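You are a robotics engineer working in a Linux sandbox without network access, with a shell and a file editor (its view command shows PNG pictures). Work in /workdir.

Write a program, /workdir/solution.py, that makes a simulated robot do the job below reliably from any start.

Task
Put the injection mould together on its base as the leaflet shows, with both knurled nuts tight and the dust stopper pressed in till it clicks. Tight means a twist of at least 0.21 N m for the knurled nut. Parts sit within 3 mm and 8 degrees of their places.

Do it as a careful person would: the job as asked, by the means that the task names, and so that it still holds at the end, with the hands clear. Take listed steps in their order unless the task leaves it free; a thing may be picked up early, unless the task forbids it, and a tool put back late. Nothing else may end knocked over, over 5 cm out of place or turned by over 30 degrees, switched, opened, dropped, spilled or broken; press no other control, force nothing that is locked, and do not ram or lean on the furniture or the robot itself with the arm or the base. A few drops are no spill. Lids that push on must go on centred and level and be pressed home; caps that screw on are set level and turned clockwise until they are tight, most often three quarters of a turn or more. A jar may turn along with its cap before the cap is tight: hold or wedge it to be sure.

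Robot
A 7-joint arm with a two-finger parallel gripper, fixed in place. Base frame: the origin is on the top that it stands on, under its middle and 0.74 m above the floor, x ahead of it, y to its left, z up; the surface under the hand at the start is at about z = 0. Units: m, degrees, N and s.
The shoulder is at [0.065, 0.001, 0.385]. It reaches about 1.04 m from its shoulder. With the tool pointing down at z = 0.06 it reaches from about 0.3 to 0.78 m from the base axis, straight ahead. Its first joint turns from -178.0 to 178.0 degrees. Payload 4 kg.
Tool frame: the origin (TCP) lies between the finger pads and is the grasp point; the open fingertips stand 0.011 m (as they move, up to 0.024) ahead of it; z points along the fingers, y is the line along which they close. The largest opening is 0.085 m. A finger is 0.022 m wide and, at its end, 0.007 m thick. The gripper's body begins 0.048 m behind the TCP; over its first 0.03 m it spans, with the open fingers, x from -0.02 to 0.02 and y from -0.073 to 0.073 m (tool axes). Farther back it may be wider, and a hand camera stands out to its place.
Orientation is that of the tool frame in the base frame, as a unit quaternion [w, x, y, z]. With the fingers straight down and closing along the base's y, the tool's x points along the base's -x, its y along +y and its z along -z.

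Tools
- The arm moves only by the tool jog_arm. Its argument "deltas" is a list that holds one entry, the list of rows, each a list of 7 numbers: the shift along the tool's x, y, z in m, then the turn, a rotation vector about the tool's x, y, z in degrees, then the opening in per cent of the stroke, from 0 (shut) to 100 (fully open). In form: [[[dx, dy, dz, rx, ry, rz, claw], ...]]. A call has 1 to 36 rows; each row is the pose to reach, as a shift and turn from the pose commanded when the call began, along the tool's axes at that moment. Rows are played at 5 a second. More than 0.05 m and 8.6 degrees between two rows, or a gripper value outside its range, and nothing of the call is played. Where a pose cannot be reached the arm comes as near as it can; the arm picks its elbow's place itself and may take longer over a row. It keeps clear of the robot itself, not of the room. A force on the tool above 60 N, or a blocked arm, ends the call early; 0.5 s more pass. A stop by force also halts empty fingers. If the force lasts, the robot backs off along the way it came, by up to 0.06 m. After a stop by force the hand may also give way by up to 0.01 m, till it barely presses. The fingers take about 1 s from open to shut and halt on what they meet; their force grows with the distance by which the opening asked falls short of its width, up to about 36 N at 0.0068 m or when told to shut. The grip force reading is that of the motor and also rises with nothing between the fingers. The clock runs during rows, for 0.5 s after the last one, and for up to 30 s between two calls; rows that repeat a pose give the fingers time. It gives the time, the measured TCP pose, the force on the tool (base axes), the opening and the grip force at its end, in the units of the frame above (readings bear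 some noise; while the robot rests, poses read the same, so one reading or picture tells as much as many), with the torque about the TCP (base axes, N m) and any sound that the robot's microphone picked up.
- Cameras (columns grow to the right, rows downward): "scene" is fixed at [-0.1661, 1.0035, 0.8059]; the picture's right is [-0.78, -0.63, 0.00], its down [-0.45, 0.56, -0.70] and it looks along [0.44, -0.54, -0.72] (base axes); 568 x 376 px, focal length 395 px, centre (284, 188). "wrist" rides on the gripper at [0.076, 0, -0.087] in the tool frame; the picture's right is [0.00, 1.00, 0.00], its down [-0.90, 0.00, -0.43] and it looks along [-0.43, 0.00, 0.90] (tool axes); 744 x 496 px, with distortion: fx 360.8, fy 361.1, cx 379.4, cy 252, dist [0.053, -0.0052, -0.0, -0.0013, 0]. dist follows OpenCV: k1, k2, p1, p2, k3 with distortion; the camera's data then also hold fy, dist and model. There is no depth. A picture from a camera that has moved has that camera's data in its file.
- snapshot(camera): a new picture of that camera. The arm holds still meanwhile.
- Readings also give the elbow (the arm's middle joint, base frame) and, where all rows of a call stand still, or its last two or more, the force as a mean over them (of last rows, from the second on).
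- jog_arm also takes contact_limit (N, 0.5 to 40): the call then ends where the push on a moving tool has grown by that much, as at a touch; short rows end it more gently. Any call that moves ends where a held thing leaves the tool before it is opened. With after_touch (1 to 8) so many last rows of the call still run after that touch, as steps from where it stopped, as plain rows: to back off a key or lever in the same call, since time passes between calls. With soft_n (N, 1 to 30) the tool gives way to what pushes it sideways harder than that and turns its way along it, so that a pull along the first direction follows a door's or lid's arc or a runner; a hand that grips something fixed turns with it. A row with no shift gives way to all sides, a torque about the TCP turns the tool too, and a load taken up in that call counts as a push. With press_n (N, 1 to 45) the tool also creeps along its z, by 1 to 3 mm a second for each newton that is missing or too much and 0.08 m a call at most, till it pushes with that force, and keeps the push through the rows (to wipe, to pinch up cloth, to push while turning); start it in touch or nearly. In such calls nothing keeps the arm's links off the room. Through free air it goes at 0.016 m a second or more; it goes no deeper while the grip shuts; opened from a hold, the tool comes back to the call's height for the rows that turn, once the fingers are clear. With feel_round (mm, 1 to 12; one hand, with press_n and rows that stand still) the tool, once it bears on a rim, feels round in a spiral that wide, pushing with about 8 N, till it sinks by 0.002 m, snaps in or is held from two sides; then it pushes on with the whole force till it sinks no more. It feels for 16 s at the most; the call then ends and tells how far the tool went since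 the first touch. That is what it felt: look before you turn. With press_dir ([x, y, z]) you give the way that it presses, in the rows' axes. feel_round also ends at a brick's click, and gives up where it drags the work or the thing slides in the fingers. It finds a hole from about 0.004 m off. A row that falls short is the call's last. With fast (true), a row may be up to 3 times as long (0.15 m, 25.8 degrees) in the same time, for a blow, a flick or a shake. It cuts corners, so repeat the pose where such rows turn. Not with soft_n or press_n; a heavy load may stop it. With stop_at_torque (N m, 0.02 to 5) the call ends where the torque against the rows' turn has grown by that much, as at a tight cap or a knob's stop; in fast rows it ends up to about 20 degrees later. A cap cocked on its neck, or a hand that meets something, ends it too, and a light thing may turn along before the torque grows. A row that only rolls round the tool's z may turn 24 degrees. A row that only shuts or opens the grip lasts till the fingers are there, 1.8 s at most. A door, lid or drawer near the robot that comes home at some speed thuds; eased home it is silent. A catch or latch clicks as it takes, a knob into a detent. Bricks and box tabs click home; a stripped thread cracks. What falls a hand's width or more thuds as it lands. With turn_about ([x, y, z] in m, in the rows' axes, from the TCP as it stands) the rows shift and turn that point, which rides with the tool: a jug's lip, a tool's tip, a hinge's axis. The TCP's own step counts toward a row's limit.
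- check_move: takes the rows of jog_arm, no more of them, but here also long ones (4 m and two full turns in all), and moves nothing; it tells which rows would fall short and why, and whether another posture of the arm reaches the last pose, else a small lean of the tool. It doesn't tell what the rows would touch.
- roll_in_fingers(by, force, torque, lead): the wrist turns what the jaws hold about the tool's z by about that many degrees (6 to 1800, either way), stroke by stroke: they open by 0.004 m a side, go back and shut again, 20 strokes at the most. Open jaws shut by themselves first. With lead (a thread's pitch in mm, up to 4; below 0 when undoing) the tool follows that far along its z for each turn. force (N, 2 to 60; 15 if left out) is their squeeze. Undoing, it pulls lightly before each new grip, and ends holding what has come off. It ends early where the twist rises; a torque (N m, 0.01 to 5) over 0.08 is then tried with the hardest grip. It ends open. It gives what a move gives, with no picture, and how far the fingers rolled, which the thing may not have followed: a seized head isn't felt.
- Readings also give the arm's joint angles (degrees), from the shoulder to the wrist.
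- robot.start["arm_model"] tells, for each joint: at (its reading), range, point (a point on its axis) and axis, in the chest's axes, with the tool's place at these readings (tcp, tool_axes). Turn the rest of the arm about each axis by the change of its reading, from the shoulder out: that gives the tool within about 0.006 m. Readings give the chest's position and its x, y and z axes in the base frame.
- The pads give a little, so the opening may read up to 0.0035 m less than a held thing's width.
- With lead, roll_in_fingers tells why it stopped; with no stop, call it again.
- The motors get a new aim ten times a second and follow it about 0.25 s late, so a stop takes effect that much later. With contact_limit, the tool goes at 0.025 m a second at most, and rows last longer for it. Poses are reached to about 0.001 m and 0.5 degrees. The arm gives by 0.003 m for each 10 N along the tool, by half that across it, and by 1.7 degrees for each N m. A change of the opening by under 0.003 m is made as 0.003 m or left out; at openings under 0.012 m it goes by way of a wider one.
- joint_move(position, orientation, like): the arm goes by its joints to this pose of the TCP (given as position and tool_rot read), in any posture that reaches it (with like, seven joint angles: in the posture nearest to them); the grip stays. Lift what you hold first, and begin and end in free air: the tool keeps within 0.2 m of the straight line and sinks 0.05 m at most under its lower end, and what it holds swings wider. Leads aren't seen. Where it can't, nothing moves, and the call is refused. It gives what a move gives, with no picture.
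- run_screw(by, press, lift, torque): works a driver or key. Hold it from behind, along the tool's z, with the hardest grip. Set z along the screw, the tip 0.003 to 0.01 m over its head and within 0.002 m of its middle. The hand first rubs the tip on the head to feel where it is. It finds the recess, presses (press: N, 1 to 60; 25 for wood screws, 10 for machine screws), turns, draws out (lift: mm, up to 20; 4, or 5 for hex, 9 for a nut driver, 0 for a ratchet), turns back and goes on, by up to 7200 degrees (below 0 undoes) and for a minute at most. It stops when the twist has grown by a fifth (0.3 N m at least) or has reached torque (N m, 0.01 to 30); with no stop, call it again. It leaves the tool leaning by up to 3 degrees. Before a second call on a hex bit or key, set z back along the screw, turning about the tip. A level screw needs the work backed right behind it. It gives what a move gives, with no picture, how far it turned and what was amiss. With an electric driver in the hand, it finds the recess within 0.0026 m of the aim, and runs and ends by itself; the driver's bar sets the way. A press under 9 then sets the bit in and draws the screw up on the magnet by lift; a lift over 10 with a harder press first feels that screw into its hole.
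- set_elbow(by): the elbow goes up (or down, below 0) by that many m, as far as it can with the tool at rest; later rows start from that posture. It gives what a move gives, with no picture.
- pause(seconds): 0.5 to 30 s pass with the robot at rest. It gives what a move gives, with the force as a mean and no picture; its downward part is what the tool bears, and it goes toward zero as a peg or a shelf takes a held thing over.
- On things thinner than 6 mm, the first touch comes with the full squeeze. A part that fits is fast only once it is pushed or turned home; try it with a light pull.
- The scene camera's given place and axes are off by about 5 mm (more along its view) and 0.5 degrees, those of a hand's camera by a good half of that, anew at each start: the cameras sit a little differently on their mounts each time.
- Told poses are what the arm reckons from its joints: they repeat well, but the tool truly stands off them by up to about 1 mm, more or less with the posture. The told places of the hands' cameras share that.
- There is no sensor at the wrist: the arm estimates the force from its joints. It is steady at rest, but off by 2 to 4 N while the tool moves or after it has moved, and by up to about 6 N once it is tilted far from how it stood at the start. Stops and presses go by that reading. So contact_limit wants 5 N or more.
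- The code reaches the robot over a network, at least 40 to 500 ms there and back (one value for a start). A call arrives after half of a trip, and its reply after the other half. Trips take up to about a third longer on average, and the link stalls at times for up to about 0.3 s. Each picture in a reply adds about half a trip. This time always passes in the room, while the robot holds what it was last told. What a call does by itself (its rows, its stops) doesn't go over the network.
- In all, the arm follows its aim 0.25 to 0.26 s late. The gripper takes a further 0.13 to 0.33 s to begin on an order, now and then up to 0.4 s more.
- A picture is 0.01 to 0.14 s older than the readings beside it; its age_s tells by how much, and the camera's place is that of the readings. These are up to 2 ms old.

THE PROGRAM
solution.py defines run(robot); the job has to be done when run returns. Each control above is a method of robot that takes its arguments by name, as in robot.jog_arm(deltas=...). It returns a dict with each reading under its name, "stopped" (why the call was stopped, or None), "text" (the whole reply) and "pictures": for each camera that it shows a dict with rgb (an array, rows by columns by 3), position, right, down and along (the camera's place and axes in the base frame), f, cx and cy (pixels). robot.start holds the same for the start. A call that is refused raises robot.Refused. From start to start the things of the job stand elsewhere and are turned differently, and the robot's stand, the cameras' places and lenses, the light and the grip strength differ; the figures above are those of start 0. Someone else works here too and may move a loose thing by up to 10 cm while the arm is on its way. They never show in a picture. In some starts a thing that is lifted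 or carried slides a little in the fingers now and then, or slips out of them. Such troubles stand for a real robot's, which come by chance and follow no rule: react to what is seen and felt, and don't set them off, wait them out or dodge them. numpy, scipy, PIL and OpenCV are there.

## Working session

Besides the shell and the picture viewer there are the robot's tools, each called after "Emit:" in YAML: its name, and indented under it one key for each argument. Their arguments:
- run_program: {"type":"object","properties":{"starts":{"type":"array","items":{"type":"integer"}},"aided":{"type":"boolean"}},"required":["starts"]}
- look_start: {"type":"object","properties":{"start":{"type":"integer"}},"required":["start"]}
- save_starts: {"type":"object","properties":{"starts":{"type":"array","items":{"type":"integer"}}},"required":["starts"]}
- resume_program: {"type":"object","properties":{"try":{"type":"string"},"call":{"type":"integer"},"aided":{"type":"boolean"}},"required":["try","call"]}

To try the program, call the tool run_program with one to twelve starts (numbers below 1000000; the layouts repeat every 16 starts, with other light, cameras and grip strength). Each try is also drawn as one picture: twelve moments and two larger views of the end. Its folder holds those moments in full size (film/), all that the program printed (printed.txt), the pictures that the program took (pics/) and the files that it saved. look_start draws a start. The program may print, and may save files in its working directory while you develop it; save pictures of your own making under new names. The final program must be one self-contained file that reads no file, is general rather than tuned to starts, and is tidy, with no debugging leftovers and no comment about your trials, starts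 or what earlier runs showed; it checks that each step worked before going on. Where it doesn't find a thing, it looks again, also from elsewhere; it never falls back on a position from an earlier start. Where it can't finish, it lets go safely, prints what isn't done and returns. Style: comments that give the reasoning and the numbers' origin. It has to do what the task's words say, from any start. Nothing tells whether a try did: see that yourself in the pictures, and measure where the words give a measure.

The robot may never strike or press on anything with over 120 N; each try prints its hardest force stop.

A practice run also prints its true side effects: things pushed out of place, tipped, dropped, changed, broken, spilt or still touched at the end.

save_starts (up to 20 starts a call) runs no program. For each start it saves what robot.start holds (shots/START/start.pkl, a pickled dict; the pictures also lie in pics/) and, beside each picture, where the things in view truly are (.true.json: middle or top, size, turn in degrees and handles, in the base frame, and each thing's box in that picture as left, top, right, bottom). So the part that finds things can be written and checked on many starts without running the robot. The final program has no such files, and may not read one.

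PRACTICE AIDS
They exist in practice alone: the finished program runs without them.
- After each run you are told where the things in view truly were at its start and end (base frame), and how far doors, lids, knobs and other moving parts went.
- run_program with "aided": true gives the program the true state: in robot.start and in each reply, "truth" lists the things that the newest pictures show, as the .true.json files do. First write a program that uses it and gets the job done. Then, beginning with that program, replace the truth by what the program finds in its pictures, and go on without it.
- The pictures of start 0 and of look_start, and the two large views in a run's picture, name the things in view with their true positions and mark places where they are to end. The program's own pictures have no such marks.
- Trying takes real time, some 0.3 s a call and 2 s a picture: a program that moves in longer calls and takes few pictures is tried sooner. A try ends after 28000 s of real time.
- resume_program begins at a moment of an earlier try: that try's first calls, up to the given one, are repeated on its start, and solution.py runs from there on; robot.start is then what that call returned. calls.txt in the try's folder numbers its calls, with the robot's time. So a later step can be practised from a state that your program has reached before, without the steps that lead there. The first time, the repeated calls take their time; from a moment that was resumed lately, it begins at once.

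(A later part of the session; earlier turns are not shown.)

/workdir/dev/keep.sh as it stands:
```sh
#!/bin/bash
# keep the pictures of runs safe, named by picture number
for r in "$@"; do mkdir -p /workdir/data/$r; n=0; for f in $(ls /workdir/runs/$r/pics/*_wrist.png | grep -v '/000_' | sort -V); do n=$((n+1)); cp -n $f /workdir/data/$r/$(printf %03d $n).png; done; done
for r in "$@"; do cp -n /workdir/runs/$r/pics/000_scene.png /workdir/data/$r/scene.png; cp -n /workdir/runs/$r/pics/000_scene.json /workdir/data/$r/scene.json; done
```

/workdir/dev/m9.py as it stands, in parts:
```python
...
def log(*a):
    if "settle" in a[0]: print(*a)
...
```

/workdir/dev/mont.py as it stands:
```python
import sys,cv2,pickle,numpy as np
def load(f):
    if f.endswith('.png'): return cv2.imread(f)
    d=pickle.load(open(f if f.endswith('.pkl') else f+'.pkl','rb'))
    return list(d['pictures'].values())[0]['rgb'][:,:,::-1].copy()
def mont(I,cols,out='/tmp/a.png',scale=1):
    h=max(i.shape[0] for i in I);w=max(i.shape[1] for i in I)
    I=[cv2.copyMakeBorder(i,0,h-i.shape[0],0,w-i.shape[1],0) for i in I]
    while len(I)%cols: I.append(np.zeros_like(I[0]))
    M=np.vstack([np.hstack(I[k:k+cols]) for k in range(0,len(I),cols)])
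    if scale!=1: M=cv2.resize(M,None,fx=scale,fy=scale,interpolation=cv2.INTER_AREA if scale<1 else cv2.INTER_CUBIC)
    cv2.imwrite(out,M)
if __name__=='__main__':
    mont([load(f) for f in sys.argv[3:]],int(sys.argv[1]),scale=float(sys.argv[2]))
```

```bash
cd /workdir && cat src/e_fit.py src/c_parts.py; cat dev/hooks.py; python dev/build.py
```

```text
# ---------------------------------------------------------------------------------------------
# Pictures, and fitting the shapes' edges to them.
# ---------------------------------------------------------------------------------------------
# Hues against the table's, as tests on (red over green, blue over green).
COLOURS = {
    "table": lambda r, b: (abs(r) < 0.06) & (abs(b) < 0.07),
    "grey": lambda r, b: (b > 0.07) & (b < 0.4) & (r > -0.22) & (r < 0.05),
    "wood": lambda r, b: (r > 0.09) & (r < 0.45) & (b > -0.42) & (b < -0.08),
    "yellow": lambda r, b: (b < -0.36) & (r > -0.15) & (r < 0.55),
    "red": lambda r, b: r > 0.55,
    "blue": lambda r, b: (r < -0.3) & (b > 0.4),
}


class Mount:
    """What is learnt about a camera: where it truly sits, from where it is told to sit, and the
    hue that the table has in its pictures (the logarithms of red and of blue over green)."""

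    def __init__(self):
        self.error = np.eye(4)
        self.table = np.array([0.06, -0.17])  # beige

    def learn_table(self, pictures):
        hues = np.vstack([picture.hue[::4, ::4].reshape(-1, 2) for picture in pictures])
        for spread in (0.12, 0.07, 0.05):
            alike = (np.abs(hues - self.table) < spread).all(1)
            if alike.any():
                self.table = np.median(hues[alike], 0)


def sharpened(rgb):
    """Cameras blur by 0.7 to 1.3 pixels. All are brought near the sharpest, so that one set of
    thresholds does. The blur shows in how much 2 pixels more of it flatten the strongest edges."""
    steep, flat = (cv2.dilate(np.hypot(cv2.Sobel(grey, -1, 1, 0), cv2.Sobel(grey, -1, 0, 1)), None)
                   for grey in (rgb.mean(2), cv2.GaussianBlur(rgb.mean(2), (0, 0), 2)))
    ratio = np.median((steep / (flat + 1e-3))[flat >= np.percentile(flat, 97)])
    excess = np.clip(4 / max(ratio ** 2 - 1, 1) - 0.75 ** 2, 0, 1.2)
    return np.maximum(rgb + 1.4 * float(excess) * (rgb - cv2.GaussianBlur(rgb, (0, 0), 1.2)), 0)


class Picture:
    def __init__(self, data, mount=None, tool=None, opening=85.0):
        plain = np.asarray(data["rgb"], np.float32)
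        self.rgb = sharpened(plain)
        axes = Rotation.from_matrix(np.c_[data["right"], data["down"], data["along"]]).as_matrix()
        self.told = frame(1000 * np.array(data["position"]), axes)
        self.mount = mount or Mount()
        self.focal = np.array([data["f"], data.get("fy", data["f"])])
        self.centre = np.array([data["cx"], data["cy"]])
        self.lens = np.array(data.get("dist", np.zeros(5)), float)
        self.size = np.array(self.rgb.shape[1::-1])
        self.tool, self.hand = tool, hand_shape(round(opening))
        logs = np.log(cv2.GaussianBlur(plain, (0, 0), 0.9) + 8)
        self.hue, self.masks, self.guesses = logs[..., ::2] - logs[..., 1:2], {}, {}

    @property
    def pose(self):
        return self.told @ self.mount.error

    @property
    def eye(self):
        return self.pose[:3, 3]

    def project(self, points):
        local = apply(inv(self.pose), points)
        # Points behind the camera or far to its side are sent well out of the picture.
        x, y = np.moveaxis(np.clip(local[..., :2] / np.maximum(local[..., 2:], 1e-3), -1.6, 1.6), -1, 0)
        k1, k2, p1, p2, k3 = self.lens
        r = x * x + y * y
        gain = 1 + r * (k1 + r * (k2 + r * k3))
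        return self.centre + self.focal * np.stack([x * gain + 2 * p1 * x * y + p2 * (r + 2 * x * x),
                                                    y * gain + 2 * p2 * x * y + p1 * (r + 2 * y * y)], -1)

    def rays(self, pixels):
        flat = (np.array(pixels, float).reshape(-1, 1, 2) - self.centre) / self.focal
        flat = cv2.undistortPoints(flat, np.eye(3), self.lens).reshape(-1, 2)
        return np.c_[flat, np.ones(len(flat))] @ self.pose[:3, :3].T

    def on_level(self, pixels, z=0.0):
        rays = self.rays(pixels)
        return self.eye + rays * (z - self.eye[2]) / np.minimum(rays[:, 2:], -1e-3)

    def sample(self, pixels, image=None):
        pixels = np.asarray(pixels, np.float32)
        return cv2.remap(self.rgb if image is None else image, pixels[..., 0], pixels[..., 1],
                         cv2.INTER_LINEAR, borderMode=cv2.BORDER_REPLICATE)

    def sees(self, points, others=()):
        """Which points are in the picture and hidden neither by the hand nor by other things."""
        pixels = self.project(points)
        seen = ((pixels > 4) & (pixels < self.size - 5)).all(1)
        if self.tool is not None:
            seen &= ~Thing("hand", self.tool, self.hand).hides(points, self.eye, 1.0)
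        for other in others:
            seen &= ~other.hides(points, self.eye, -0.1)
        return seen

    def coloured(self, colour):
        if colour not in self.masks:
            self.masks[colour] = COLOURS[colour](*np.moveaxis(self.hue - self.mount.table, 2, 0))
        return self.masks[colour]

    def shows_table(self, points):
        if not self.sees(points).all():
            return False
        columns, rows = np.round(self.project(points)).astype(int).T
        return self.coloured("table")[rows, columns].all()

    def shadow(self, shape, pose, grow=0):
        """The mask of the pixels that a shape covers, grown by so many pixels."""
        mask = np.zeros(self.rgb.shape[:2], np.uint8)
        for cage in shape.cages:
            points = apply(pose, cage[:, :3])
            points = points[apply(inv(self.pose), points)[:, 2] > 5]
            if len(points):
                hull = cv2.convexHull(np.round(self.project(points)).astype(np.int32))
                cv2.fillConvexPoly(mask, hull, 1)
        return cv2.dilate(mask, np.ones((2 * grow + 1,) * 2, np.uint8)) > 0

    def grain(self):
        """The edges' directions as doubled angles, so that either sign of a step counts alike."""
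        smooth = cv2.GaussianBlur(self.rgb, (0, 0), 0.7)
        u, v = (cv2.Sobel(smooth, -1, *order) / 8 for order in ((1, 0), (0, 1)))
        power = (u * u + v * v).sum(2) + (0.02 * (norm(smooth) + 60)) ** 2
        return (u * u - v * v).sum(2) / power, 2 * (u * v).sum(2) / power

    def find_edges(self, thing, reach, others):
        """Looks across each edge of the thing, reach pixels either way, for a step in colour.

        Returns the edge points, the pixels per mm that they move across the edge, how many
        pixels off the step lies, how clear it is (0 to 1) and the points' own weights.
        """
        edges = thing.shape.outline(apply(inv(thing.pose), self.eye))
        points = apply(thing.pose, edges[:, :3])
        seen = self.sees(points, others)
        edges, points = edges[seen], points[seen]
        if not len(points):
            return points, points, np.zeros(0), np.zeros(0), np.zeros(0)
        pixels = self.project(points)
        slope = np.stack([self.project(points + 0.1 * axis) - pixels for axis in np.eye(3)], 2) / 0.1
        along = np.einsum("nij,nj->ni", slope, edges[:, 3:6] @ thing.pose[:3, :3].T)
        along /= norm(along)[:, None] + 1e-9
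        across = along[:, ::-1] * (1, -1)
        steps = np.arange(-reach - 1.5, reach + 1.6, 0.5)
        track = pixels[:, None] + steps[:, None] * across[:, None]
        colour = sum(self.sample(track + k * along[:, None]) for k in (-1, 0, 1)) / 3
        change = norm(colour[:, 4:] - colour[:, :-4] + colour[:, 3:-1] - colour[:, 1:-3])
        steps = steps[2:-2]
        # Steps count by their share of the brightness there, so dark parts do as well as bright.
        contrast = change / (norm(colour[:, 2:-2]) + 60)
        peak = (change[:, 1:-1] >= change[:, :-2]) & (change[:, 1:-1] >= change[:, 2:])
        clear = (contrast ** 2 / (contrast ** 2 + 0.12 ** 2))[:, 1:-1] * peak
        merit = clear * contrast[:, 1:-1] ** 0.3 * np.exp(-0.7 * (steps[1:-1] / reach) ** 2)
        best, rows = merit.argmax(1), np.arange(len(points))
        before, at, after = (change[rows, best + k] for k in range(3))
        between = np.clip((after - before) / (4 * at - 2 * before - 2 * after + 1e-6), -0.5, 0.5)
        return (points, np.einsum("ni,nij->nj", across, slope), steps[best + 1] + 0.5 * between,
                clear[rows, best], edges[:, 6])


def doubled(ways):
    """The grain that edges have which run these ways in the picture."""
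    u, v = np.moveaxis(ways / (norm(ways)[..., None] + 1e-6), -1, 0)
    return np.stack([v * v - u * u, -2 * u * v], -1)


def near_line_of_sight(thing, others, eye):
    """Those of the other things that may stand between the eye and the thing."""
    way = eye - thing.middle
    found = []
    for other in others:
        off = other.middle - thing.middle
        miss = norm(off - way * np.clip(off @ way / (way @ way), 0, 1))
        if other is not thing and miss < other.shape.radius + thing.shape.radius:
            found.append(other)
    return found


def fit(things, pictures, play, others=(), reaches=(5, 4, 3, 2, 2, 1.5), axes=None, mount=None):
    """Moves the things till their edges lie on those in the pictures (robust Gauss-Newton).

    play: how far each may be off, as standard deviations along and about x, y, z of the base
    frame or of the given axes. With mount, the camera's seat on the hand is fitted as well.
    Returns, for each thing, the share of its visible edges that were found.
    """
    axes = np.eye(3) if axes is None else axes
    spread = np.tile(play, len(things)).astype(float)
    if mount:
        spread = np.r_[spread, 5, 5, 5, 0.6, 0.6, 0.6]  # twice the error that the task states
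    moved = np.zeros(len(spread))
    for reach in reaches:
        rows, offs, weights, owners, nominal = [], [], [], [], []
        for picture, (k, thing) in itertools.product(pictures, enumerate(things)):
            hiding = near_line_of_sight(thing, {*others, *things}, picture.eye)
            points, slope, off, clear, weight = picture.find_edges(thing, reach, hiding)
            row = np.zeros((len(points), len(spread)))
            spin = np.radians(np.cross(points - thing.middle, slope))
            row[:, 6 * k:6 * k + 6] = np.c_[slope @ axes, spin @ axes]
            if mount:
                camera = picture.pose[:3, :3]
                spin = np.radians(np.cross(points - picture.eye, slope))
                row[:, -6:] = -np.c_[slope @ camera, spin @ camera]
            rows.append(row)
            offs.append(off)
            weights.append(clear * weight)
            nominal.append(weight)
            owners.append(np.full(len(points), k))
        rows, offs, weights, owners, nominal = map(np.concatenate, (rows, offs, weights, owners, nominal))
        step = np.zeros(len(spread))
        for scale in np.array([1.0, 0.6, 0.4, 0.3, 0.3]) * reach:
            weight = weights / (1 + ((offs - rows @ step) / scale) ** 2) ** 2
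            step = np.linalg.solve(rows.T @ (rows * weight[:, None]) + np.diag(spread ** -2),
                                   rows.T @ (weight * offs) - moved * spread ** -2)
        moved += step
        for k, thing in enumerate(things):
            slide, spin = axes @ step[6 * k:6 * k + 3], axes @ step[6 * k + 3:6 * k + 6]
            thing.pose = shift(*(thing.middle + slide)) @ turn(*spin) @ shift(*-thing.middle) @ thing.pose
        if mount:
            mount.error = mount.error @ shift(*step[-6:-3]) @ turn(*step[-3:])
    found = weights * np.exp(-((offs - rows @ step) / 1.0) ** 2)
    return [found[owners == k].sum() / (nominal[owners == k].sum() + 3) for k in range(len(things))]


# ---------------------------------------------------------------------------------------------
# The parts, as measured with the hand's camera. Each stands on z = 0, long side along x.
# ---------------------------------------------------------------------------------------------
POSTS, GUIDES, POCKETS = (-70, 70), (-44, 44), (-20, 20)
PINS = [(x, y) for x in POCKETS for y in (-11, 11)]
RACK_HOLES = (-110, -70, -30, 10)

SHAPES = {
    "base": Shape([box(205.4, 89.8, 0, 18.7)]  # up to the chamfer; the top is at 20
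                  + [rod(12, 20, 107, x) for x in POSTS] + [rod(6, 107, 121, x) for x in POSTS]
                  + [rod(8, 20, 68, x) for x in GUIDES]
                  + [rod(10, 20, 24, x, y) for x in (-93, 93) for y in (-36, 36)]),
    "rack": Shape([box(260, 44, 0, 24)],
                  [circle(12.8, 24, x) for x in (*RACK_HOLES, 60)] + [circle(7.9, 24, 112)]),
    "spacer": Shape([box(26, 56, 0, 52)], [circle(12.8, 52)]),
    "ejector": Shape([box(110, 56, 0, 12)],
                     [circle(8.8, 12, x) for x in GUIDES] + [circle(12.6, 12, x, y) for x, y in PINS]),
    "pin": Shape([rod(12, 0, 5), rod(6, 5, 73), rod(4.2, 73, 76)]),
    "retainer": Shape([box(110, 56, 0, 10)],
                      [circle(8.8, 10, x) for x in GUIDES] + [circle(7.1, 10, x, y) for x, y in PINS]),
    "spring": Shape([rod(16, 0, 29.2)], [circle(8.8, 29.2)]),
    "core": Shape([box(166, 56, 0, 20)],
                  [circle(12.6, 20, x) for x in POSTS] + [oblong(26.8, 40.8, 20, x) for x in POCKETS]),
    "insert": Shape([box(26, 40, 0, 11), box(20.6, 35, 11, 20)], [circle(7.2, 20, 0, y) for y in (-11, 11)]),
    "cavity": Shape([box(166, 56, 0, 18)], [circle(12.6, 18, x) for x in (0, *POSTS)]),
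    "nut": Shape([rod(29.3, 0, 16)], [circle(8.5, 16)]),
    "bush": Shape([rod(12, 0, 18), rod(26, 18, 34)], [circle(7.6, 34)]),
    "ring": Shape([rod(52, 0, 12)], [circle(26.9, 12)]),
    "stopper": Shape([rod(5.2, 0, 1.5), rod(7, 1.5, 7), rod(19.8, 7, 18), rod(18, 18, 19)]),
    "leaflet": Shape([box(420, 297, -12, 0)]),
    "prop": Shape([box(440, 330, 0, 5, y=100)]),  # the leaflet's prop and the strip behind it
    # The robot's own foot, column, plate, pole and first link.
    "stand": Shape([rod(240, 0, 15), rod(210, 15, 73), box(210, 346, 73, 103, 16, 43),
                    rod(60, 103, 900, -55, 168), rod(110, 103, 450, 60, 0)]),
}


def resting(kind, tip_x=0.0, tip_y=0.0):
    """The pose of a part that is tipped so and rests on the table with its middle over the origin."""
    shape, tipped = SHAPES[kind], turn(tip_x, tip_y)
    x, y, _ = apply(tipped, shape.middle)
    return shift(-x, -y, -apply(tipped, shape.points)[:, 2].min()) @ tipped


# How each kind can come to rest. A headed part also lies on its head's rim and its other end.
RESTS = {kind: [resting(kind, *tip) for tip in tips] for kind, tips in {
    "base": [()], "rack": [()], "ejector": [()], "retainer": [()], "core": [()], "cavity": [()],
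    "ring": [()], "leaflet": [(59, 0)],
    "spacer": [(), (90, 0), (0, 90)],
    "insert": [(), (90, 0), (0, 90), (180, 0)],
    "pin": [(), (0, 93)],
    "spring": [(), (0, 90)],
    "nut": [(), (0, 90)],
    "bush": [(), (0, 69), (0, 90), (0, 180)],
    "stopper": [(), (0, 20), (0, 44), (0, 90), (0, 180)],
}.items()}
ROUND = ("pin", "spring", "nut", "bush", "ring", "stopper")
EITHER_WAY_UP = ("spacer", "spring", "nut")
PLATES = ("ejector", "retainer", "core", "cavity")
LONG = ("base", "rack", *PLATES)
COUNTS = {**dict.fromkeys(RESTS, 1), "spacer": 2, "pin": 4, "spring": 2, "insert": 2, "nut": 2}


def lacking(kind, things):
    return sum(thing.kind == kind for thing in things) < COUNTS[kind]
import pickle, time as _time, traceback as _tb
np.set_printoptions(precision=2,suppress=True,linewidth=220)
_LOG=open('log.txt','w'); _N=[0,0]
def log(*a): print(*a,file=_LOG,flush=True)
def DBG(*a): pass
def desc(t): return f"{t.kind:8s} {t.middle[0]:6.1f} {t.middle[1]:6.1f} {t.middle[2]:5.1f} yaw {yaw_of(t.pose):4.0f} tilt {t.lean:3.0f} m {t.merit:.2f}"
def log_things(T):
    for t in T: log('  thing',desc(t))
_STD=('time','position','tool_rot','ft_force','wrist_torque','width','grasp_force','joint angles','elbow','chest position','chest axes','mean force',"joints allow a turn about the tool's z of")
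def log_reply(arm):
    r=arm.reply; extra=[l for l in r['text'].split('\n') if l.split(':')[0] not in _STD]
    log(f"      . t {r['time']:.1f} p {arm.pose[:3,3].round(1)} F {r['ft_force']} T {r.get('wrist_torque')} w {arm.width:.1f} g {r['grasp_force']} q {np.round(r['joint angles']).astype(int)}",'|'.join(extra))
def keep_picture(arm,data):
    _N[0]+=1; d=dict(data); d['rgb']=cv2.imencode('.png',np.asarray(data['rgb']))[1] if 0 else None
    pickle.dump((d,arm.pose,arm.width,arm.mount.error,arm.mount.table),open(f'p{_N[0]:03d}.pkl','wb')); log('      . picture',_N[0])
def show(p,things,others=()):
    _N[1]+=1
    pickle.dump((_N[0],[(t.kind,t.pose,t.shape.solids,t.shape.marks) for t in things],[(t.kind,t.pose) for t in others if t not in things],p.mount.error),open(f'v{_N[1]:03d}.pkl','wb')); log('      . view',_N[1])
def save_state(job):
    b=job.bench; T=b.things
    pickle.dump(([(t.kind,t.pose,t.merit) for t in T],[T.index(t) for t in b.mould],{},job.arm.mount.error,job.arm.mount.table,job.arm.reply['time'],[(p.told,p.focal,p.centre,p.lens,p.tool,np.packbits(p.coloured('table')[::4,::4])) for p in b.pictures]),open(f'state{len(b.mould)-1:02d}.pkl','wb'))
def load_state(job,state=None):
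    if state or STATE:
        b=job.bench
        if hasattr(job.robot,'snapshot') and 'scene' not in job.robot.start['pictures']: job.robot.start['pictures']['scene']=job.robot.snapshot(camera='scene')['pictures']['scene']
        L,m,r,job.arm.mount.error,job.arm.mount.table,_,*PP=pickle.loads(state or STATE)
        b.things=[Thing(k,p) for k,p,_ in L]
        for t,l in zip(b.things,L): t.merit=l[2]
        b.mould=[b.things[i] for i in m]
        for told,f,c,lens,tool,m in (PP[0] if PP else []):
            p=Picture(dict(rgb=np.zeros((496,744,3)),position=told[:3,3]/1000,right=told[:3,0],down=told[:3,1],along=told[:3,2],f=f[0],fy=f[1],cx=c[0],cy=c[1],dist=lens),job.arm.mount,tool)
            p.masks['table']=np.unpackbits(m)[:124*186].reshape(124,186).repeat(4,0).repeat(4,1)>0; b.pictures.append(p)
def SLIP(job,poses): return poses
def SEARCHED(job,seat,spot):
    b=job.bench; log('   search',seat.kind,spot.round(),'pictures to',_N[0],[(t['centre'],t['yaw'],t['tilt']) for t in _TRUTH if seat.kind in t['name'].split()[-2:] and ('plate' in t['name'])==(seat.kind in PLATES)])
    pickle.dump(([(t.kind,t.pose,t.merit) for t in b.things],len(b.mould),[b.things.index(t) for t in b.mould],seat.kind,seat.pose,spot,_N[0],list(_TRUTH)),open(f'search{_N[0]:03d}.pkl','wb'))
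_TRUTH=[]
```

Emit:
run_program:
  starts: [80,82,85,86]

```text
start 80: the program ran to its end; ended at 399 s after 273 calls; force stops 0; side effects: none; picture: runs/037_start80/film.png
truly, at the start (base frame, m): ejector plate middle [0.435, 0.539, 0.006], turned 32.0 degrees; retainer plate middle [0.128, 0.391, 0.005], turned 122.0 degrees; core plate middle [0.117, 0.577, 0.01], turned -98.0 degrees; cavity plate middle [0.259, 0.628, 0.009], turned 129.0 degrees; ejector pin middle [0.399, 0.372, 0.048], turned -107.0 degrees; ejector pin middle [0.387, 0.334, 0.048], turned -107.0 degrees; ejector pin middle [0.376, 0.296, 0.048], turned -107.0 degrees; ejector pin middle [0.364, 0.257, 0.048], turned -107.0 degrees; spacer block middle [0.237, 0.824, 0.026], turned -75.0 degrees; return spring middle [0.14, 0.026, 0.015], turned -118.0 degrees; core insert middle [0.165, 0.281, 0.01], turned 136.0 degrees; spacer block middle [0.344, 0.835, 0.026], turned 131.0 degrees; return spring middle [0.409, 0.07, 0.015], turned 104.0 degrees; core insert middle [0.351, 0.077, 0.01], turned 54.0 degrees; sprue bush middle [0.386, 0.447, 0.017], turned 36.0 degrees; locating ring middle [0.001, 0.285, 0.006], turned -67.0 degrees
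truly, at the end (base frame, m): ejector plate middle [0.435, 0.539, 0.006], turned 32.0 degrees; retainer plate middle [0.128, 0.391, 0.005], turned 122.0 degrees; core plate middle [0.117, 0.577, 0.01], turned -98.0 degrees; cavity plate middle [0.259, 0.628, 0.009], turned 129.0 degrees; ejector pin middle [0.399, 0.372, 0.048], turned -107.0 degrees; ejector pin middle [0.387, 0.334, 0.048], turned -107.0 degrees; ejector pin middle [0.376, 0.296, 0.048], turned -107.0 degrees; ejector pin middle [0.364, 0.257, 0.048], turned -107.0 degrees; spacer block middle [0.237, 0.824, 0.026], turned -75.0 degrees; core insert middle [0.165, 0.281, 0.01], turned 136.0 degrees; spacer block middle [0.344, 0.835, 0.026], turned 131.0 degrees; return spring middle [0.409, 0.07, 0.015], turned 104.0 degrees; core insert middle [0.351, 0.077, 0.01], turned 54.0 degrees; sprue bush middle [0.386, 0.447, 0.017], turned 36.0 degrees; locating ring middle [0.001, 0.285, 0.006], turned -67.0 degrees; knurled nut middle [0.259, 0.252, 0.008], turned -126.0 degrees
Trying again: the mould's base is not in sight.
Trying again: the mould's base is not in sight.
Trying again: the mould's base is not in sight.
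Trying again: the mould's base is not in sight.
Trying again: the mould's base is not in sight.
Trying again: the mould's base is not in sight.
Trying again: the mould's base is not in sight.
Trying again: the mould's base is not in sight.
Trying again: the mould's base is not in sight.
Trying again: the mould's base is not in sight.
Trying again: the mould's base is not in sight.
Trying again: the mould's base is not in sight.
Trying again: the mould's base is not in sight.
Stopped: the spacer could not be put in. Not done: spacer, spacer, ejector, pin, pin, pin, pin, retainer, spring, spring, core, insert, insert, cavity, nut, nut, bush, ring, stopper.

start 82: the program ran to its end; ended at 1183 s after 494 calls; force stops 0; side effects: none; picture: runs/037_start82/film.png
truly, at the start (base frame, m): ejector plate middle [0.849, 0.207, 0.006], turned 91.0 degrees; retainer plate middle [0.464, 0.301, 0.005], turned 127.0 degrees; core plate middle [0.541, 0.388, 0.01], turned 154.0 degrees; cavity plate middle [0.684, 0.209, 0.009], turned -133.0 degrees; ejector pin middle [0.408, -0.052, 0.048], turned -128.0 degrees; ejector pin middle [0.383, -0.083, 0.048], turned -128.0 degrees; ejector pin middle [0.358, -0.114, 0.048], turned -128.0 degrees; ejector pin middle [0.334, -0.146, 0.048], turned -128.0 degrees; spacer block middle [0.674, 0.416, 0.026], turned 137.0 degrees; return spring middle [0.59, 0.13, 0.015], turned -173.0 degrees; core insert middle [0.246, -0.024, 0.01], turned -44.0 degrees; spacer block middle [0.582, 0.022, 0.026], turned -109.0 degrees; return spring middle [0.54, -0.115, 0.015], turned 92.0 degrees; core insert middle [0.312, 0.017, 0.01], turned -62.0 degrees; sprue bush middle [0.48, -0.178, 0.017], turned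 58.0 degrees; locating ring middle [0.405, -0.324, 0.006], turned -18.0 degrees
truly, at the end (base frame, m): ejector plate middle [0.467, 0.134, 0.026], turned -135.0 degrees; retainer plate middle [0.466, 0.134, 0.037], turned -135.0 degrees; core plate middle [0.466, 0.133, 0.082], turned -135.0 degrees; cavity plate middle [0.684, 0.209, 0.009], turned -133.0 degrees; ejector pin middle [0.445, 0.127, 0.064], turned -33.0 degrees; ejector pin middle [0.473, 0.156, 0.064], turned -121.0 degrees; spacer block middle [0.516, 0.183, 0.046], turned 45.0 degrees; core insert middle [0.453, 0.119, 0.092], turned 45.0 degrees; spacer block middle [0.417, 0.084, 0.046], turned -135.0 degrees; core insert middle [0.312, 0.017, 0.01], turned -62.0 degrees; sprue bush middle [0.48, -0.178, 0.017], turned 58.0 degrees; locating ring middle [0.405, -0.324, 0.006], turned -18.0 degrees; knurled nut middle [0.317, 0.095, 0.008], turned -76.0 degrees; knurled nut middle [0.41, 0.21, 0.008], turned 49.0 degrees; dust stopper middle [0.374, 0.033, 0.01], turned 115.0 degrees; pin block middle [0.339, -0.138, 0.012], turned -128.0 degrees
Trying again: the insert is not where it seemed to be.
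Trying again: the insert is not where it seemed to be.
Trying again: the insert is not where it seemed to be.
Trying again: the insert is not where it seemed to be.
Trying again: the insert is not where it seemed to be.
Trying again: the insert is not where it seemed to be.
Trying again: the insert is not where it seemed to be.
Trying again: the insert is not where it seemed to be.
Trying again: the insert is not where it seemed to be.
Trying again: the insert is not where it seemed to be.
Stopped: the insert could not be put in. Not done: insert, cavity, nut, nut, bush, ring, stopper.

start 85: the program ran to its end; ended at 1723 s after 606 calls; force stops 0; side effects: none; picture: runs/037_start85/film.png
truly, at the start (base frame, m): ejector plate middle [0.466, 0.188, 0.006], turned 114.0 degrees; retainer plate middle [0.594, 0.011, 0.005], turned -54.0 degrees; core plate middle [0.302, -0.088, 0.01], turned -5.0 degrees; cavity plate middle [0.423, 0.016, 0.009], turned -19.0 degrees; ejector pin middle [0.689, -0.106, 0.048], turned -45.0 degrees; ejector pin middle [0.717, -0.134, 0.048], turned -45.0 degrees; ejector pin middle [0.745, -0.162, 0.048], turned -45.0 degrees; ejector pin middle [0.774, -0.191, 0.048], turned -45.0 degrees; spacer block middle [0.338, 0.291, 0.026], turned -25.0 degrees; return spring middle [0.496, -0.418, 0.015], turned -170.0 degrees; core insert middle [0.864, -0.326, 0.01], turned -126.0 degrees; spacer block middle [0.262, 0.155, 0.026], turned 13.0 degrees; return spring middle [0.681, -0.379, 0.015], turned -30.0 degrees; core insert middle [0.768, -0.351, 0.01], turned -76.0 degrees; sprue bush middle [0.653, -0.165, 0.017], turned -17.0 degrees; locating ring middle [0.549, -0.319, 0.006], turned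 126.0 degrees
truly, at the end (base frame, m): ejector plate middle [0.503, -0.17, 0.026], turned -45.0 degrees; retainer plate middle [0.503, -0.171, 0.037], turned -45.0 degrees; core plate middle [0.503, -0.17, 0.082], turned -45.0 degrees; cavity plate middle [0.503, -0.171, 0.101], turned -45.0 degrees; spacer block middle [0.552, -0.22, 0.046], turned -45.0 degrees; sprue bush middle [0.503, -0.171, 0.109], turned -17.0 degrees; locating ring middle [0.503, -0.171, 0.116], turned 111.0 degrees; knurled nut middle [0.453, -0.121, 0.118], turned -80.0 degrees; knurled nut middle [0.552, -0.22, 0.118], turned 171.0 degrees; dust stopper middle [0.503, -0.171, 0.129], turned -95.0 degrees; pin block middle [0.766, -0.184, 0.012], turned -45.0 degrees; leaflet middle [0.774, 0.108, 0.133], turned -45.0 degrees
Trying again: the nut is no longer there.
The mould is together, both nuts are tight and the stopper has clicked in.

start 86: the program ran to its end; ended at 1105 s after 513 calls; force stops 0; side effects: none; picture: runs/037_start86/film.png
truly, at the start (base frame, m): ejector plate middle [0.301, 0.371, 0.006], turned -157.0 degrees; retainer plate middle [0.376, 0.275, 0.005], turned 127.0 degrees; core plate middle [0.197, 0.119, 0.01], turned -51.0 degrees; cavity plate middle [0.331, 0.149, 0.009], turned -27.0 degrees; ejector pin middle [0.468, 0.065, 0.048], turned -42.0 degrees; ejector pin middle [0.498, 0.038, 0.048], turned -42.0 degrees; ejector pin middle [0.528, 0.011, 0.048], turned -42.0 degrees; ejector pin middle [0.557, -0.015, 0.048], turned -42.0 degrees; spacer block middle [0.202, 0.286, 0.026], turned -148.0 degrees; return spring middle [0.344, -0.253, 0.015], turned 28.0 degrees; core insert middle [0.522, -0.096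, 0.01], turned -91.0 degrees; spacer block middle [0.174, -0.08, 0.026], turned 165.0 degrees; return spring middle [0.364, -0.14, 0.015], turned -67.0 degrees; core insert middle [0.318, -0.197, 0.01], turned -148.0 degrees; sprue bush middle [0.469, -0.208, 0.017], turned 64.0 degrees; locating ring middle [0.598, 0.053, 0.006], turned -132.0 degrees
truly, at the end (base frame, m): ejector plate middle [0.361, -0.029, 0.026], turned 135.0 degrees; retainer plate middle [0.362, -0.029, 0.037], turned -45.0 degrees; core plate middle [0.361, -0.029, 0.082], turned -45.0 degrees; cavity plate middle [0.334, 0.153, 0.009], turned -32.0 degrees; spacer block middle [0.312, 0.021, 0.046], turned 135.0 degrees; core insert middle [0.522, -0.096, 0.01], turned -91.0 degrees; spacer block middle [0.411, -0.078, 0.046], turned 136.0 degrees; core insert middle [0.318, -0.197, 0.01], turned -148.0 degrees; sprue bush middle [0.469, -0.208, 0.017], turned 64.0 degrees; locating ring middle [0.598, 0.053, 0.006], turned -132.0 degrees; knurled nut middle [0.657, -0.331, 0.008], turned 163.0 degrees; knurled nut middle [0.725, -0.187, 0.008], turned -145.0 degrees; dust stopper middle [0.65, -0.199, 0.01], turned 78.0 degrees; foam pad middle [-0.469, 0.695, 0.045], turned 45.0 degrees; trimmed frame middle [-0.174, 0.662, 0.018], turned 133.0 degrees; trimmed frame middle [-0.313, 0.536, 0.018], turned -42.0 degrees
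Trying again: the arm did not get there.
Trying again: the arm did not get there.
Trying again: the arm did not get there.
Trying again: the arm did not get there.
Trying again: the arm did not get there.
Trying again: the arm did not get there.
Trying again: the arm did not get there.
Trying again: the arm did not get there.
Trying again: the arm did not get there.
Trying again: the arm did not get there.
Trying again: the arm did not get there.
Trying again: the arm did not get there.
Trying again: the arm did not get there.
Stopped: the insert could not be put in. Not done: insert, insert, cavity, nut, nut, bush, ring, stopper.
```

```bash
cd /workdir && dev/keep.sh 037_start8{0,2,5,6} 2>&1 | tail -3; grep -v '^      \.' runs/037_start80/log.txt | head -70
```

```text
  thing stand       0.5   43.0 450.0 yaw    0 tilt   0 m 0.00
  thing leaflet   594.0  418.6 130.2 yaw  -89 tilt  60 m 0.00
  thing prop      695.2  422.2   3.2 yaw  -89 tilt   1 m 0.00
  thing pin       364.7  256.6  38.0 yaw   -0 tilt   0 m 0.43
  thing pin       377.1  294.5  38.0 yaw    0 tilt   0 m 0.43
  thing pin       408.5  370.6  37.9 yaw   -0 tilt   0 m 0.30
  thing pin       388.9  334.9  38.0 yaw   -0 tilt   0 m 0.32
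!! trouble the mould's base is not in sight [-37.2 553.8 339.9] 25.2
  thing stand       0.5   43.0 450.0 yaw    0 tilt   0 m 0.00
  thing leaflet   594.0  418.6 130.2 yaw  -89 tilt  60 m 0.00
  thing prop      695.2  422.2   3.2 yaw  -89 tilt   1 m 0.00
  thing pin       407.5  371.1  38.0 yaw   -0 tilt   0 m 0.30
  thing pin       396.1  331.5  38.0 yaw    0 tilt   0 m 0.34
!! trouble the mould's base is not in sight [-36.8 554.2 340.7] 59.9
  thing stand       0.5   43.0 450.0 yaw    0 tilt   0 m 0.00
  thing leaflet   594.0  418.6 130.2 yaw  -89 tilt  60 m 0.00
  thing prop      695.2  422.2   3.2 yaw  -89 tilt   1 m 0.00
  thing pin       383.7  292.7  38.0 yaw   -0 tilt   0 m 0.32
!! trouble the mould's base is not in sight [-36.9 554.5 340.3] 89.9
  thing stand       0.5   43.0 450.0 yaw    0 tilt   0 m 0.00
  thing leaflet   594.0  418.6 130.2 yaw  -89 tilt  60 m 0.00
  thing prop      695.2  422.2   3.2 yaw  -89 tilt   1 m 0.00
  thing pin       364.8  255.8  38.0 yaw    0 tilt   0 m 0.42
  thing pin       376.9  295.1  38.0 yaw    0 tilt   0 m 0.43
  thing pin       408.0  370.8  38.0 yaw   -0 tilt   0 m 0.31
  thing pin       388.9  333.7  38.0 yaw    0 tilt   0 m 0.40
!! trouble the mould's base is not in sight [-37.4 554.4 339.9] 116.8
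  thing stand       0.5   43.0 450.0 yaw    0 tilt   0 m 0.00
  thing leaflet   594.0  418.6 130.2 yaw  -89 tilt  60 m 0.00
  thing prop      695.2  422.2   3.2 yaw  -89 tilt   1 m 0.00
  thing pin       408.0  370.8  38.0 yaw    0 tilt   0 m 0.32
  thing pin       396.1  331.6  38.0 yaw   -0 tilt   0 m 0.31
  thing pin       384.1  291.4  38.0 yaw    0 tilt   0 m 0.30
!! trouble the mould's base is not in sight [-37.1 553.9 340.3] 149.8
  thing stand       0.5   43.0 450.0 yaw    0 tilt   0 m 0.00
  thing leaflet   594.0  418.6 130.2 yaw  -89 tilt  60 m 0.00
  thing prop      695.2  422.2   3.2 yaw  -89 tilt   1 m 0.00
  thing pin       393.2  291.5  38.0 yaw    0 tilt   0 m 0.35
  thing pin       408.0  370.8  38.0 yaw   -0 tilt   0 m 0.31
  thing pin       372.6  252.1  38.0 yaw    0 tilt   0 m 0.31
!! trouble the mould's base is not in sight [-37.5 554.  340. ] 179.7
  thing stand       0.5   43.0 450.0 yaw    0 tilt   0 m 0.00
  thing leaflet   594.0  418.6 130.2 yaw  -89 tilt  60 m 0.00
  thing prop      695.2  422.2   3.2 yaw  -89 tilt   1 m 0.00
  thing pin       364.7  256.5  38.0 yaw    0 tilt   0 m 0.42
  thing pin       409.3  371.0  38.0 yaw   -0 tilt   0 m 0.30
  thing pin       377.0  294.7  38.0 yaw   -0 tilt   0 m 0.42
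  thing pin       389.1  334.0  38.0 yaw    0 tilt   0 m 0.38
!! trouble the mould's base is not in sight [-37.3 554.3 339.6] 206.5
  thing stand       0.5   43.0 450.0 yaw    0 tilt   0 m 0.00
  thing leaflet   594.0  418.6 130.2 yaw  -89 tilt  60 m 0.00
  thing prop      695.2  422.2   3.2 yaw  -89 tilt   1 m 0.00
  thing pin       407.9  371.0  38.0 yaw   -0 tilt   0 m 0.31
  thing pin       396.0  331.5  38.0 yaw    0 tilt   0 m 0.33
  thing pin       383.9  291.6  38.0 yaw    0 tilt   0 m 0.31
!! trouble the mould's base is not in sight [-37.2 554.1 340. ] 239.8
  thing stand       0.5   43.0 450.0 yaw    0 tilt   0 m 0.00
  thing leaflet   594.0  418.6 130.2 yaw  -89 tilt  60 m 0.00
  thing prop      695.2  422.2   3.2 yaw  -89 tilt   1 m 0.00
  thing pin       393.6  291.2  38.0 yaw    0 tilt   0 m 0.34
  thing pin       407.9  371.0  38.0 yaw   -0 tilt   0 m 0.32
  thing pin       372.3  253.2  38.0 yaw    0 tilt   0 m 0.30
!! trouble the mould's base is not in sight [-37.1 553.9 339.9] 269.5
  thing stand       0.5   43.0 450.0 yaw    0 tilt   0 m 0.00
  thing leaflet   594.0  418.6 130.2 yaw  -89 tilt  60 m 0.00
  thing prop      695.2  422.2   3.2 yaw  -89 tilt   1 m 0.00
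  thing pin       364.9  256.1  38.1 yaw    0 tilt   0 m 0.43
  thing pin       408.3  370.8  37.9 yaw   -0 tilt   0 m 0.30
  thing pin       383.3  291.5  38.0 yaw    0 tilt   0 m 0.30
  thing pin       389.2  333.7  38.0 yaw    0 tilt   0 m 0.39
```

View /workdir/runs/037_start80/pics/000_wrist.png

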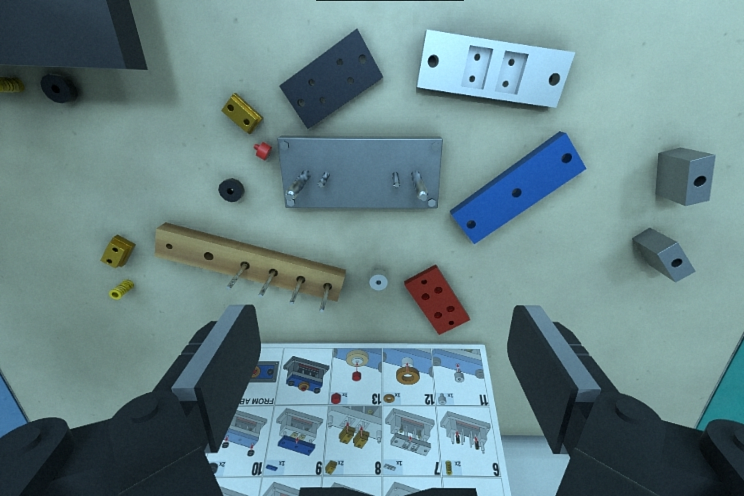

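```bash
cd /workdir && cat dev/m9.py; cat dev/eng.py; cat > /tmp/h.py <<'E'
import cv2,numpy as np,glob,pickle
np.set_printoptions(precision=3,suppress=True)
for d in sorted(glob.glob('/workdir/data/0[23]*_start*')):
    fs=sorted(glob.glob(d+'/0*.png'))[:10]
    if len(fs)<10: continue
    H=[];B=[]
    for f in fs:
        im=cv2.imread(f)[...,::-1].astype(np.float32)
        l=np.log(cv2.GaussianBlur(im,(0,0),0.9)+8); H.append((l[...,::2]-l[...,1:2])[::4,::4].reshape(-1,2)); B.append(im[::4,::4].mean(2).ravel())
    H=np.vstack(H); B=np.concatenate(B)
    t=np.array([0.06,-0.17])
    for s in (0.12,0.07,0.05):
        a=(abs(H-t)<s).all(1)
        if a.any(): t=np.median(H[a],0)
    h,xe,ye=np.histogram2d(H[:,0],H[:,1],100,[[-1,1],[-1,1]],weights=B)
    h=cv2.GaussianBlur(h,(0,0),1.5); i,j=np.unravel_index(h.argmax(),h.shape)
    m=np.array([xe[i],ye[j]])+0.01
    print(d[14:],t,m,round(((abs(H-m)<0.06).all(1)).mean(),2), round(np.median(B[(abs(H-m)<0.06).all(1)])))
E
python /tmp/h.py
```

```text
exec(open('/workdir/dev/eng.py').read())
if os.environ.get('V'):
    def DBG(t,*a): print('      ',desc(t),np.round(a,2))
def log(*a):
    if "settle" in a[0]: print(*a)
for run in sys.argv[1:]:
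    s=int(run.split('start')[1]); t0=time.time(); M=Mount(); P=[rp(run,n,M) for n in range(1,11)]
    if os.path.exists(f'shots/{s}/start.pkl'): S=Picture(pickle.load(open(f'shots/{s}/start.pkl','rb'))['pictures']['scene'])
    else:
        d=json.load(open(f'data/{run}/scene.json')); d['rgb']=cv2.imread(f'data/{run}/scene.png')[:,:,::-1]; S=Picture(d)
    b=Bench(); b.set_leaflet(S); b.take_stock(S,P)
    print(run,round(time.time()-t0),'s',{k:n for k,m in COUNTS.items() if (n:=len(b.known(k)))!=m},'pins',[round(float(t.merit),2) for t in b.known('pin')],[desc(t) for t in b.things if t.kind in COLOUR_OF and t.kind!='pin' and (t.merit<0.55 or t.lean>5)])
    r=b.known('rack')[0]; O=[t for t in b.things if t.kind!='pin']
    print('   holes',[round(float(judge(Thing('pin',r.pose@shift(sd*x,0,10)),P,O,IN_HOLE)),2) for sd in (1,-1) for x in RACK_HOLES],'empty',[round(float(judge(Thing('pin',r.pose@shift(x,0,10)),P,O,IN_HOLE)),2) for x in (60,112,-60,-112)])
import glob,pickle,sys,os
for _f in sorted(glob.glob('/workdir/src/[a-z]_*.py')): exec(compile(open(_f).read(),_f,'exec'))
sys.path.insert(0,'/workdir/dev')
from mont import mont
np.set_printoptions(precision=2,suppress=True,linewidth=200)
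NOM=frame((75.5,0.8,-85.6),Rotation.from_matrix(np.c_[[0,1,0],[-0.9026,0,-0.4304],[-0.4304,0,0.9026]]).as_matrix())
def lp(f,mount):
    d=pickle.load(open(f if f.endswith('.pkl') else f+'.pkl','rb')); c=d['pictures']['wrist']
    p=Picture(c,mount,None,d.get('pose',d).get('width',0.085)*1000); p.tool=p.told@inv(NOM); p.name=f; return p
def T(kind,x,y,yaw=0,z=0): return Thing(kind,shift(x,y,z)@turn(z=yaw))
def draw(p,things,others=(),s=2,box=None,gamma=0.75):
    im=(255*(np.clip(p.rgb[:,:,::-1],0,255)/255)**gamma).astype(np.uint8); im=cv2.resize(im,None,fx=s,fy=s,interpolation=cv2.INTER_CUBIC); U=[]
    for t in things:
        e=t.shape.outline(apply(inv(t.pose),p.eye)); P=apply(t.pose,e[:,:3]); ok=p.sees(P,[o for o in {*things,*others} if o is not t])
        uv=p.project(P[ok]); U.append(uv)
        for u in uv: cv2.circle(im,tuple(((u+.5)*s*16-8).astype(int)),int(16*max(1,s/3)),(0,255,0),-1,cv2.LINE_AA,4)
    if box and len(np.vstack(U)):
        U=np.vstack(U); lo=np.maximum(U.min(0)-12,0)*s; hi=(U.max(0)+12)*s
        im=im[int(lo[1]):int(hi[1]),int(lo[0]):int(hi[0])]; k=box/max(im.shape[:2]); im=cv2.resize(im,None,fx=k,fy=k,interpolation=cv2.INTER_AREA)
    return im
import json,time
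def DBG(*a): pass
def log(*a): print(*a)
NAMES={'ejector plate':'ejector','retainer plate':'retainer','core plate':'core','cavity plate':'cavity','ejector pin':'pin','spacer block':'spacer','core insert':'insert','return spring':'spring','sprue bush':'bush','locating ring':'ring','knurled nut':'nut','dust stopper':'stopper'}
def truth(s):
    R=[]
    for c in ('scene','wrist'):
        for t in json.load(open(f'/workdir/shots/{s}/pics/000_{c}.true.json'))['things']:
            if t['name'] in NAMES: R.append((NAMES[t['name']],1000*np.array(t['centre']),t['yaw'],t['tilt']))
    return R
def desc(t): return f"{t.kind:9s} {t.middle[0]:6.1f} {t.middle[1]:6.1f} {t.middle[2]:5.1f} yaw {yaw_of(t.pose):5.0f} tilt {angle(t.pose[:3,2],UP):4.0f} m {t.merit:.2f}"

def rp(run,n,M=None):
    data,tool,w,e,tb=pickle.load(open(f'/workdir/runs/{run}/p{n:03d}.pkl','rb'))
    if M is None: M=Mount(); M.error=e; M.table=tb
    data['rgb']=cv2.imread(f'/workdir/data/{run}/{n:03d}.png')[:,:,::-1]
    return Picture(data,M,tool,w)
021_start0 [ 0.059 -0.191] [ 0.05 -0.19] 0.45 150
021_start2 [ 0.068 -0.175] [ 0.07 -0.17] 0.47 155
021_start8 [ 0.005 -0.12 ] [ 0.01 -0.11] 0.47 158
022_start2 [ 0.068 -0.175] [ 0.07 -0.17] 0.47 155
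022_start8 [ 0.005 -0.12 ] [ 0.01 -0.11] 0.47 158
023_start18 [ 0.082 -0.194] [ 0.09 -0.19] 0.47 144
023_start19 [ 0.015 -0.115] [ 0.01 -0.11] 0.47 177
023_start21 [ 0.064 -0.15 ] [ 0.07 -0.15] 0.45 139
023_start23 [ 0.077 -0.184] [ 0.07 -0.19] 0.45 161
023_start25 [ 0.09  -0.222] [ 0.09 -0.21] 0.46 144
023_start26 [-0.005 -0.135] [-0.01 -0.13] 0.43 141
025_start28 [ 0.077 -0.207] [ 0.07 -0.21] 0.46 146
025_start29 [ 0.06 -0.17] [ 0.07 -0.17] 0.45 148
025_start31 [-0.04  -0.107] [-0.03 -0.11] 0.44 155
026_start48 [ 0.039 -0.124] [ 0.03 -0.11] 0.46 151
026_start49 [ 0.04  -0.129] [ 0.03 -0.13] 0.43 161
026_start51 [ 0.058 -0.178] [ 0.05 -0.17] 0.46 160
026_start52 [ 0.051 -0.18 ] [ 0.05 -0.17] 0.45 154
026_start54 [ 0.026 -0.15 ] [ 0.03 -0.15] 0.45 150
026_start56 [ 0.068 -0.187] [ 0.07 -0.19] 0.45 154
027_start50 [ 0.    -0.084] [ 0.01 -0.09] 0.45 155
027_start53 [ 0.075 -0.193] [ 0.07 -0.19] 0.45 146
027_start55 [ 0.043 -0.158] [ 0.05 -0.15] 0.46 155
027_start57 [ 0.084 -0.211] [ 0.09 -0.21] 0.45 145
027_start58 [ 0.091 -0.198] [ 0.09 -0.19] 0.44 139
027_start59 [ 0.072 -0.158] [ 0.07 -0.15] 0.45 139
027_start61 [ 0.046 -0.155] [ 0.05 -0.15] 0.44 164
027_start62 [ 0.143 -0.251] [ 0.15 -0.25] 0.38 187
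027_start63 [ 0.054 -0.12 ] [ 0.05 -0.11] 0.46 164
027_start65 [ 0.089 -0.226] [ 0.09 -0.23] 0.43 128
027_start70 [ 0.16 -0.26] [ 0.15 -0.25] 0.46 139
030_start60 [ 0.076 -0.21 ] [ 0.07 -0.21] 0.44 149
031_start18 [ 0.082 -0.194] [ 0.09 -0.19] 0.47 144
031_start19 [ 0.015 -0.115] [ 0.01 -0.11] 0.47 184
031_start25 [ 0.09  -0.222] [ 0.09 -0.21] 0.45 143
031_start27 [ 0.079 -0.216] [ 0.07 -0.21] 0.44 152
031_start31 [-0.04  -0.107] [-0.03 -0.11] 0.44 155
031_start48 [ 0.039 -0.124] [ 0.03 -0.11] 0.46 151
032_start18 [ 0.082 -0.194] [ 0.09 -0.19] 0.47 144
032_start19 [ 0.015 -0.115] [ 0.01 -0.11] 0.46 182
032_start27 [ 0.079 -0.216] [ 0.07 -0.21] 0.44 152
032_start4 [ 0.091 -0.224] [ 0.09 -0.21] 0.46 149
032_start6 [ 0.063 -0.167] [ 0.07 -0.17] 0.45 124
032_start8 [ 0.005 -0.12 ] [ 0.01 -0.11] 0.47 158
033_start8 [ 0.005 -0.119] [ 0.01 -0.11] 0.67 162
034_start8 [ 0.005 -0.122] [ 0.01 -0.11] 0.68 158
035_start8 [ 0.005 -0.121] [ 0.01 -0.11] 0.61 162
036_start80 [-0.021 -0.23 ] [-0.21 -0.01] 0.46 164
036_start81 [ 0.042 -0.142] [ 0.05 -0.15] 0.45 179
036_start82 [ 0.062 -0.176] [ 0.07 -0.17] 0.46 183
036_start83 [ 0.046 -0.156] [ 0.05 -0.15] 0.46 141
036_start84 [ 0.045 -0.143] [ 0.05 -0.15] 0.44 169
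036_start85 [ 0.043 -0.191] [ 0.05 -0.19] 0.45 164
036_start86 [ 0.052 -0.135] [ 0.05 -0.13] 0.45 161
036_start87 [ 0.037 -0.205] [ 0.03 -0.19] 0.45 141
036_start88 [ 0.02  -0.144] [ 0.01 -0.13] 0.48 148
036_start89 [ 0.033 -0.155] [ 0.03 -0.15] 0.44 174
037_start80 [-0.021 -0.23 ] [-0.21 -0.01] 0.46 164
037_start82 [ 0.062 -0.176] [ 0.07 -0.17] 0.46 183
037_start85 [ 0.043 -0.191] [ 0.05 -0.19] 0.45 161
037_start86 [ 0.052 -0.135] [ 0.05 -0.13] 0.45 161
```

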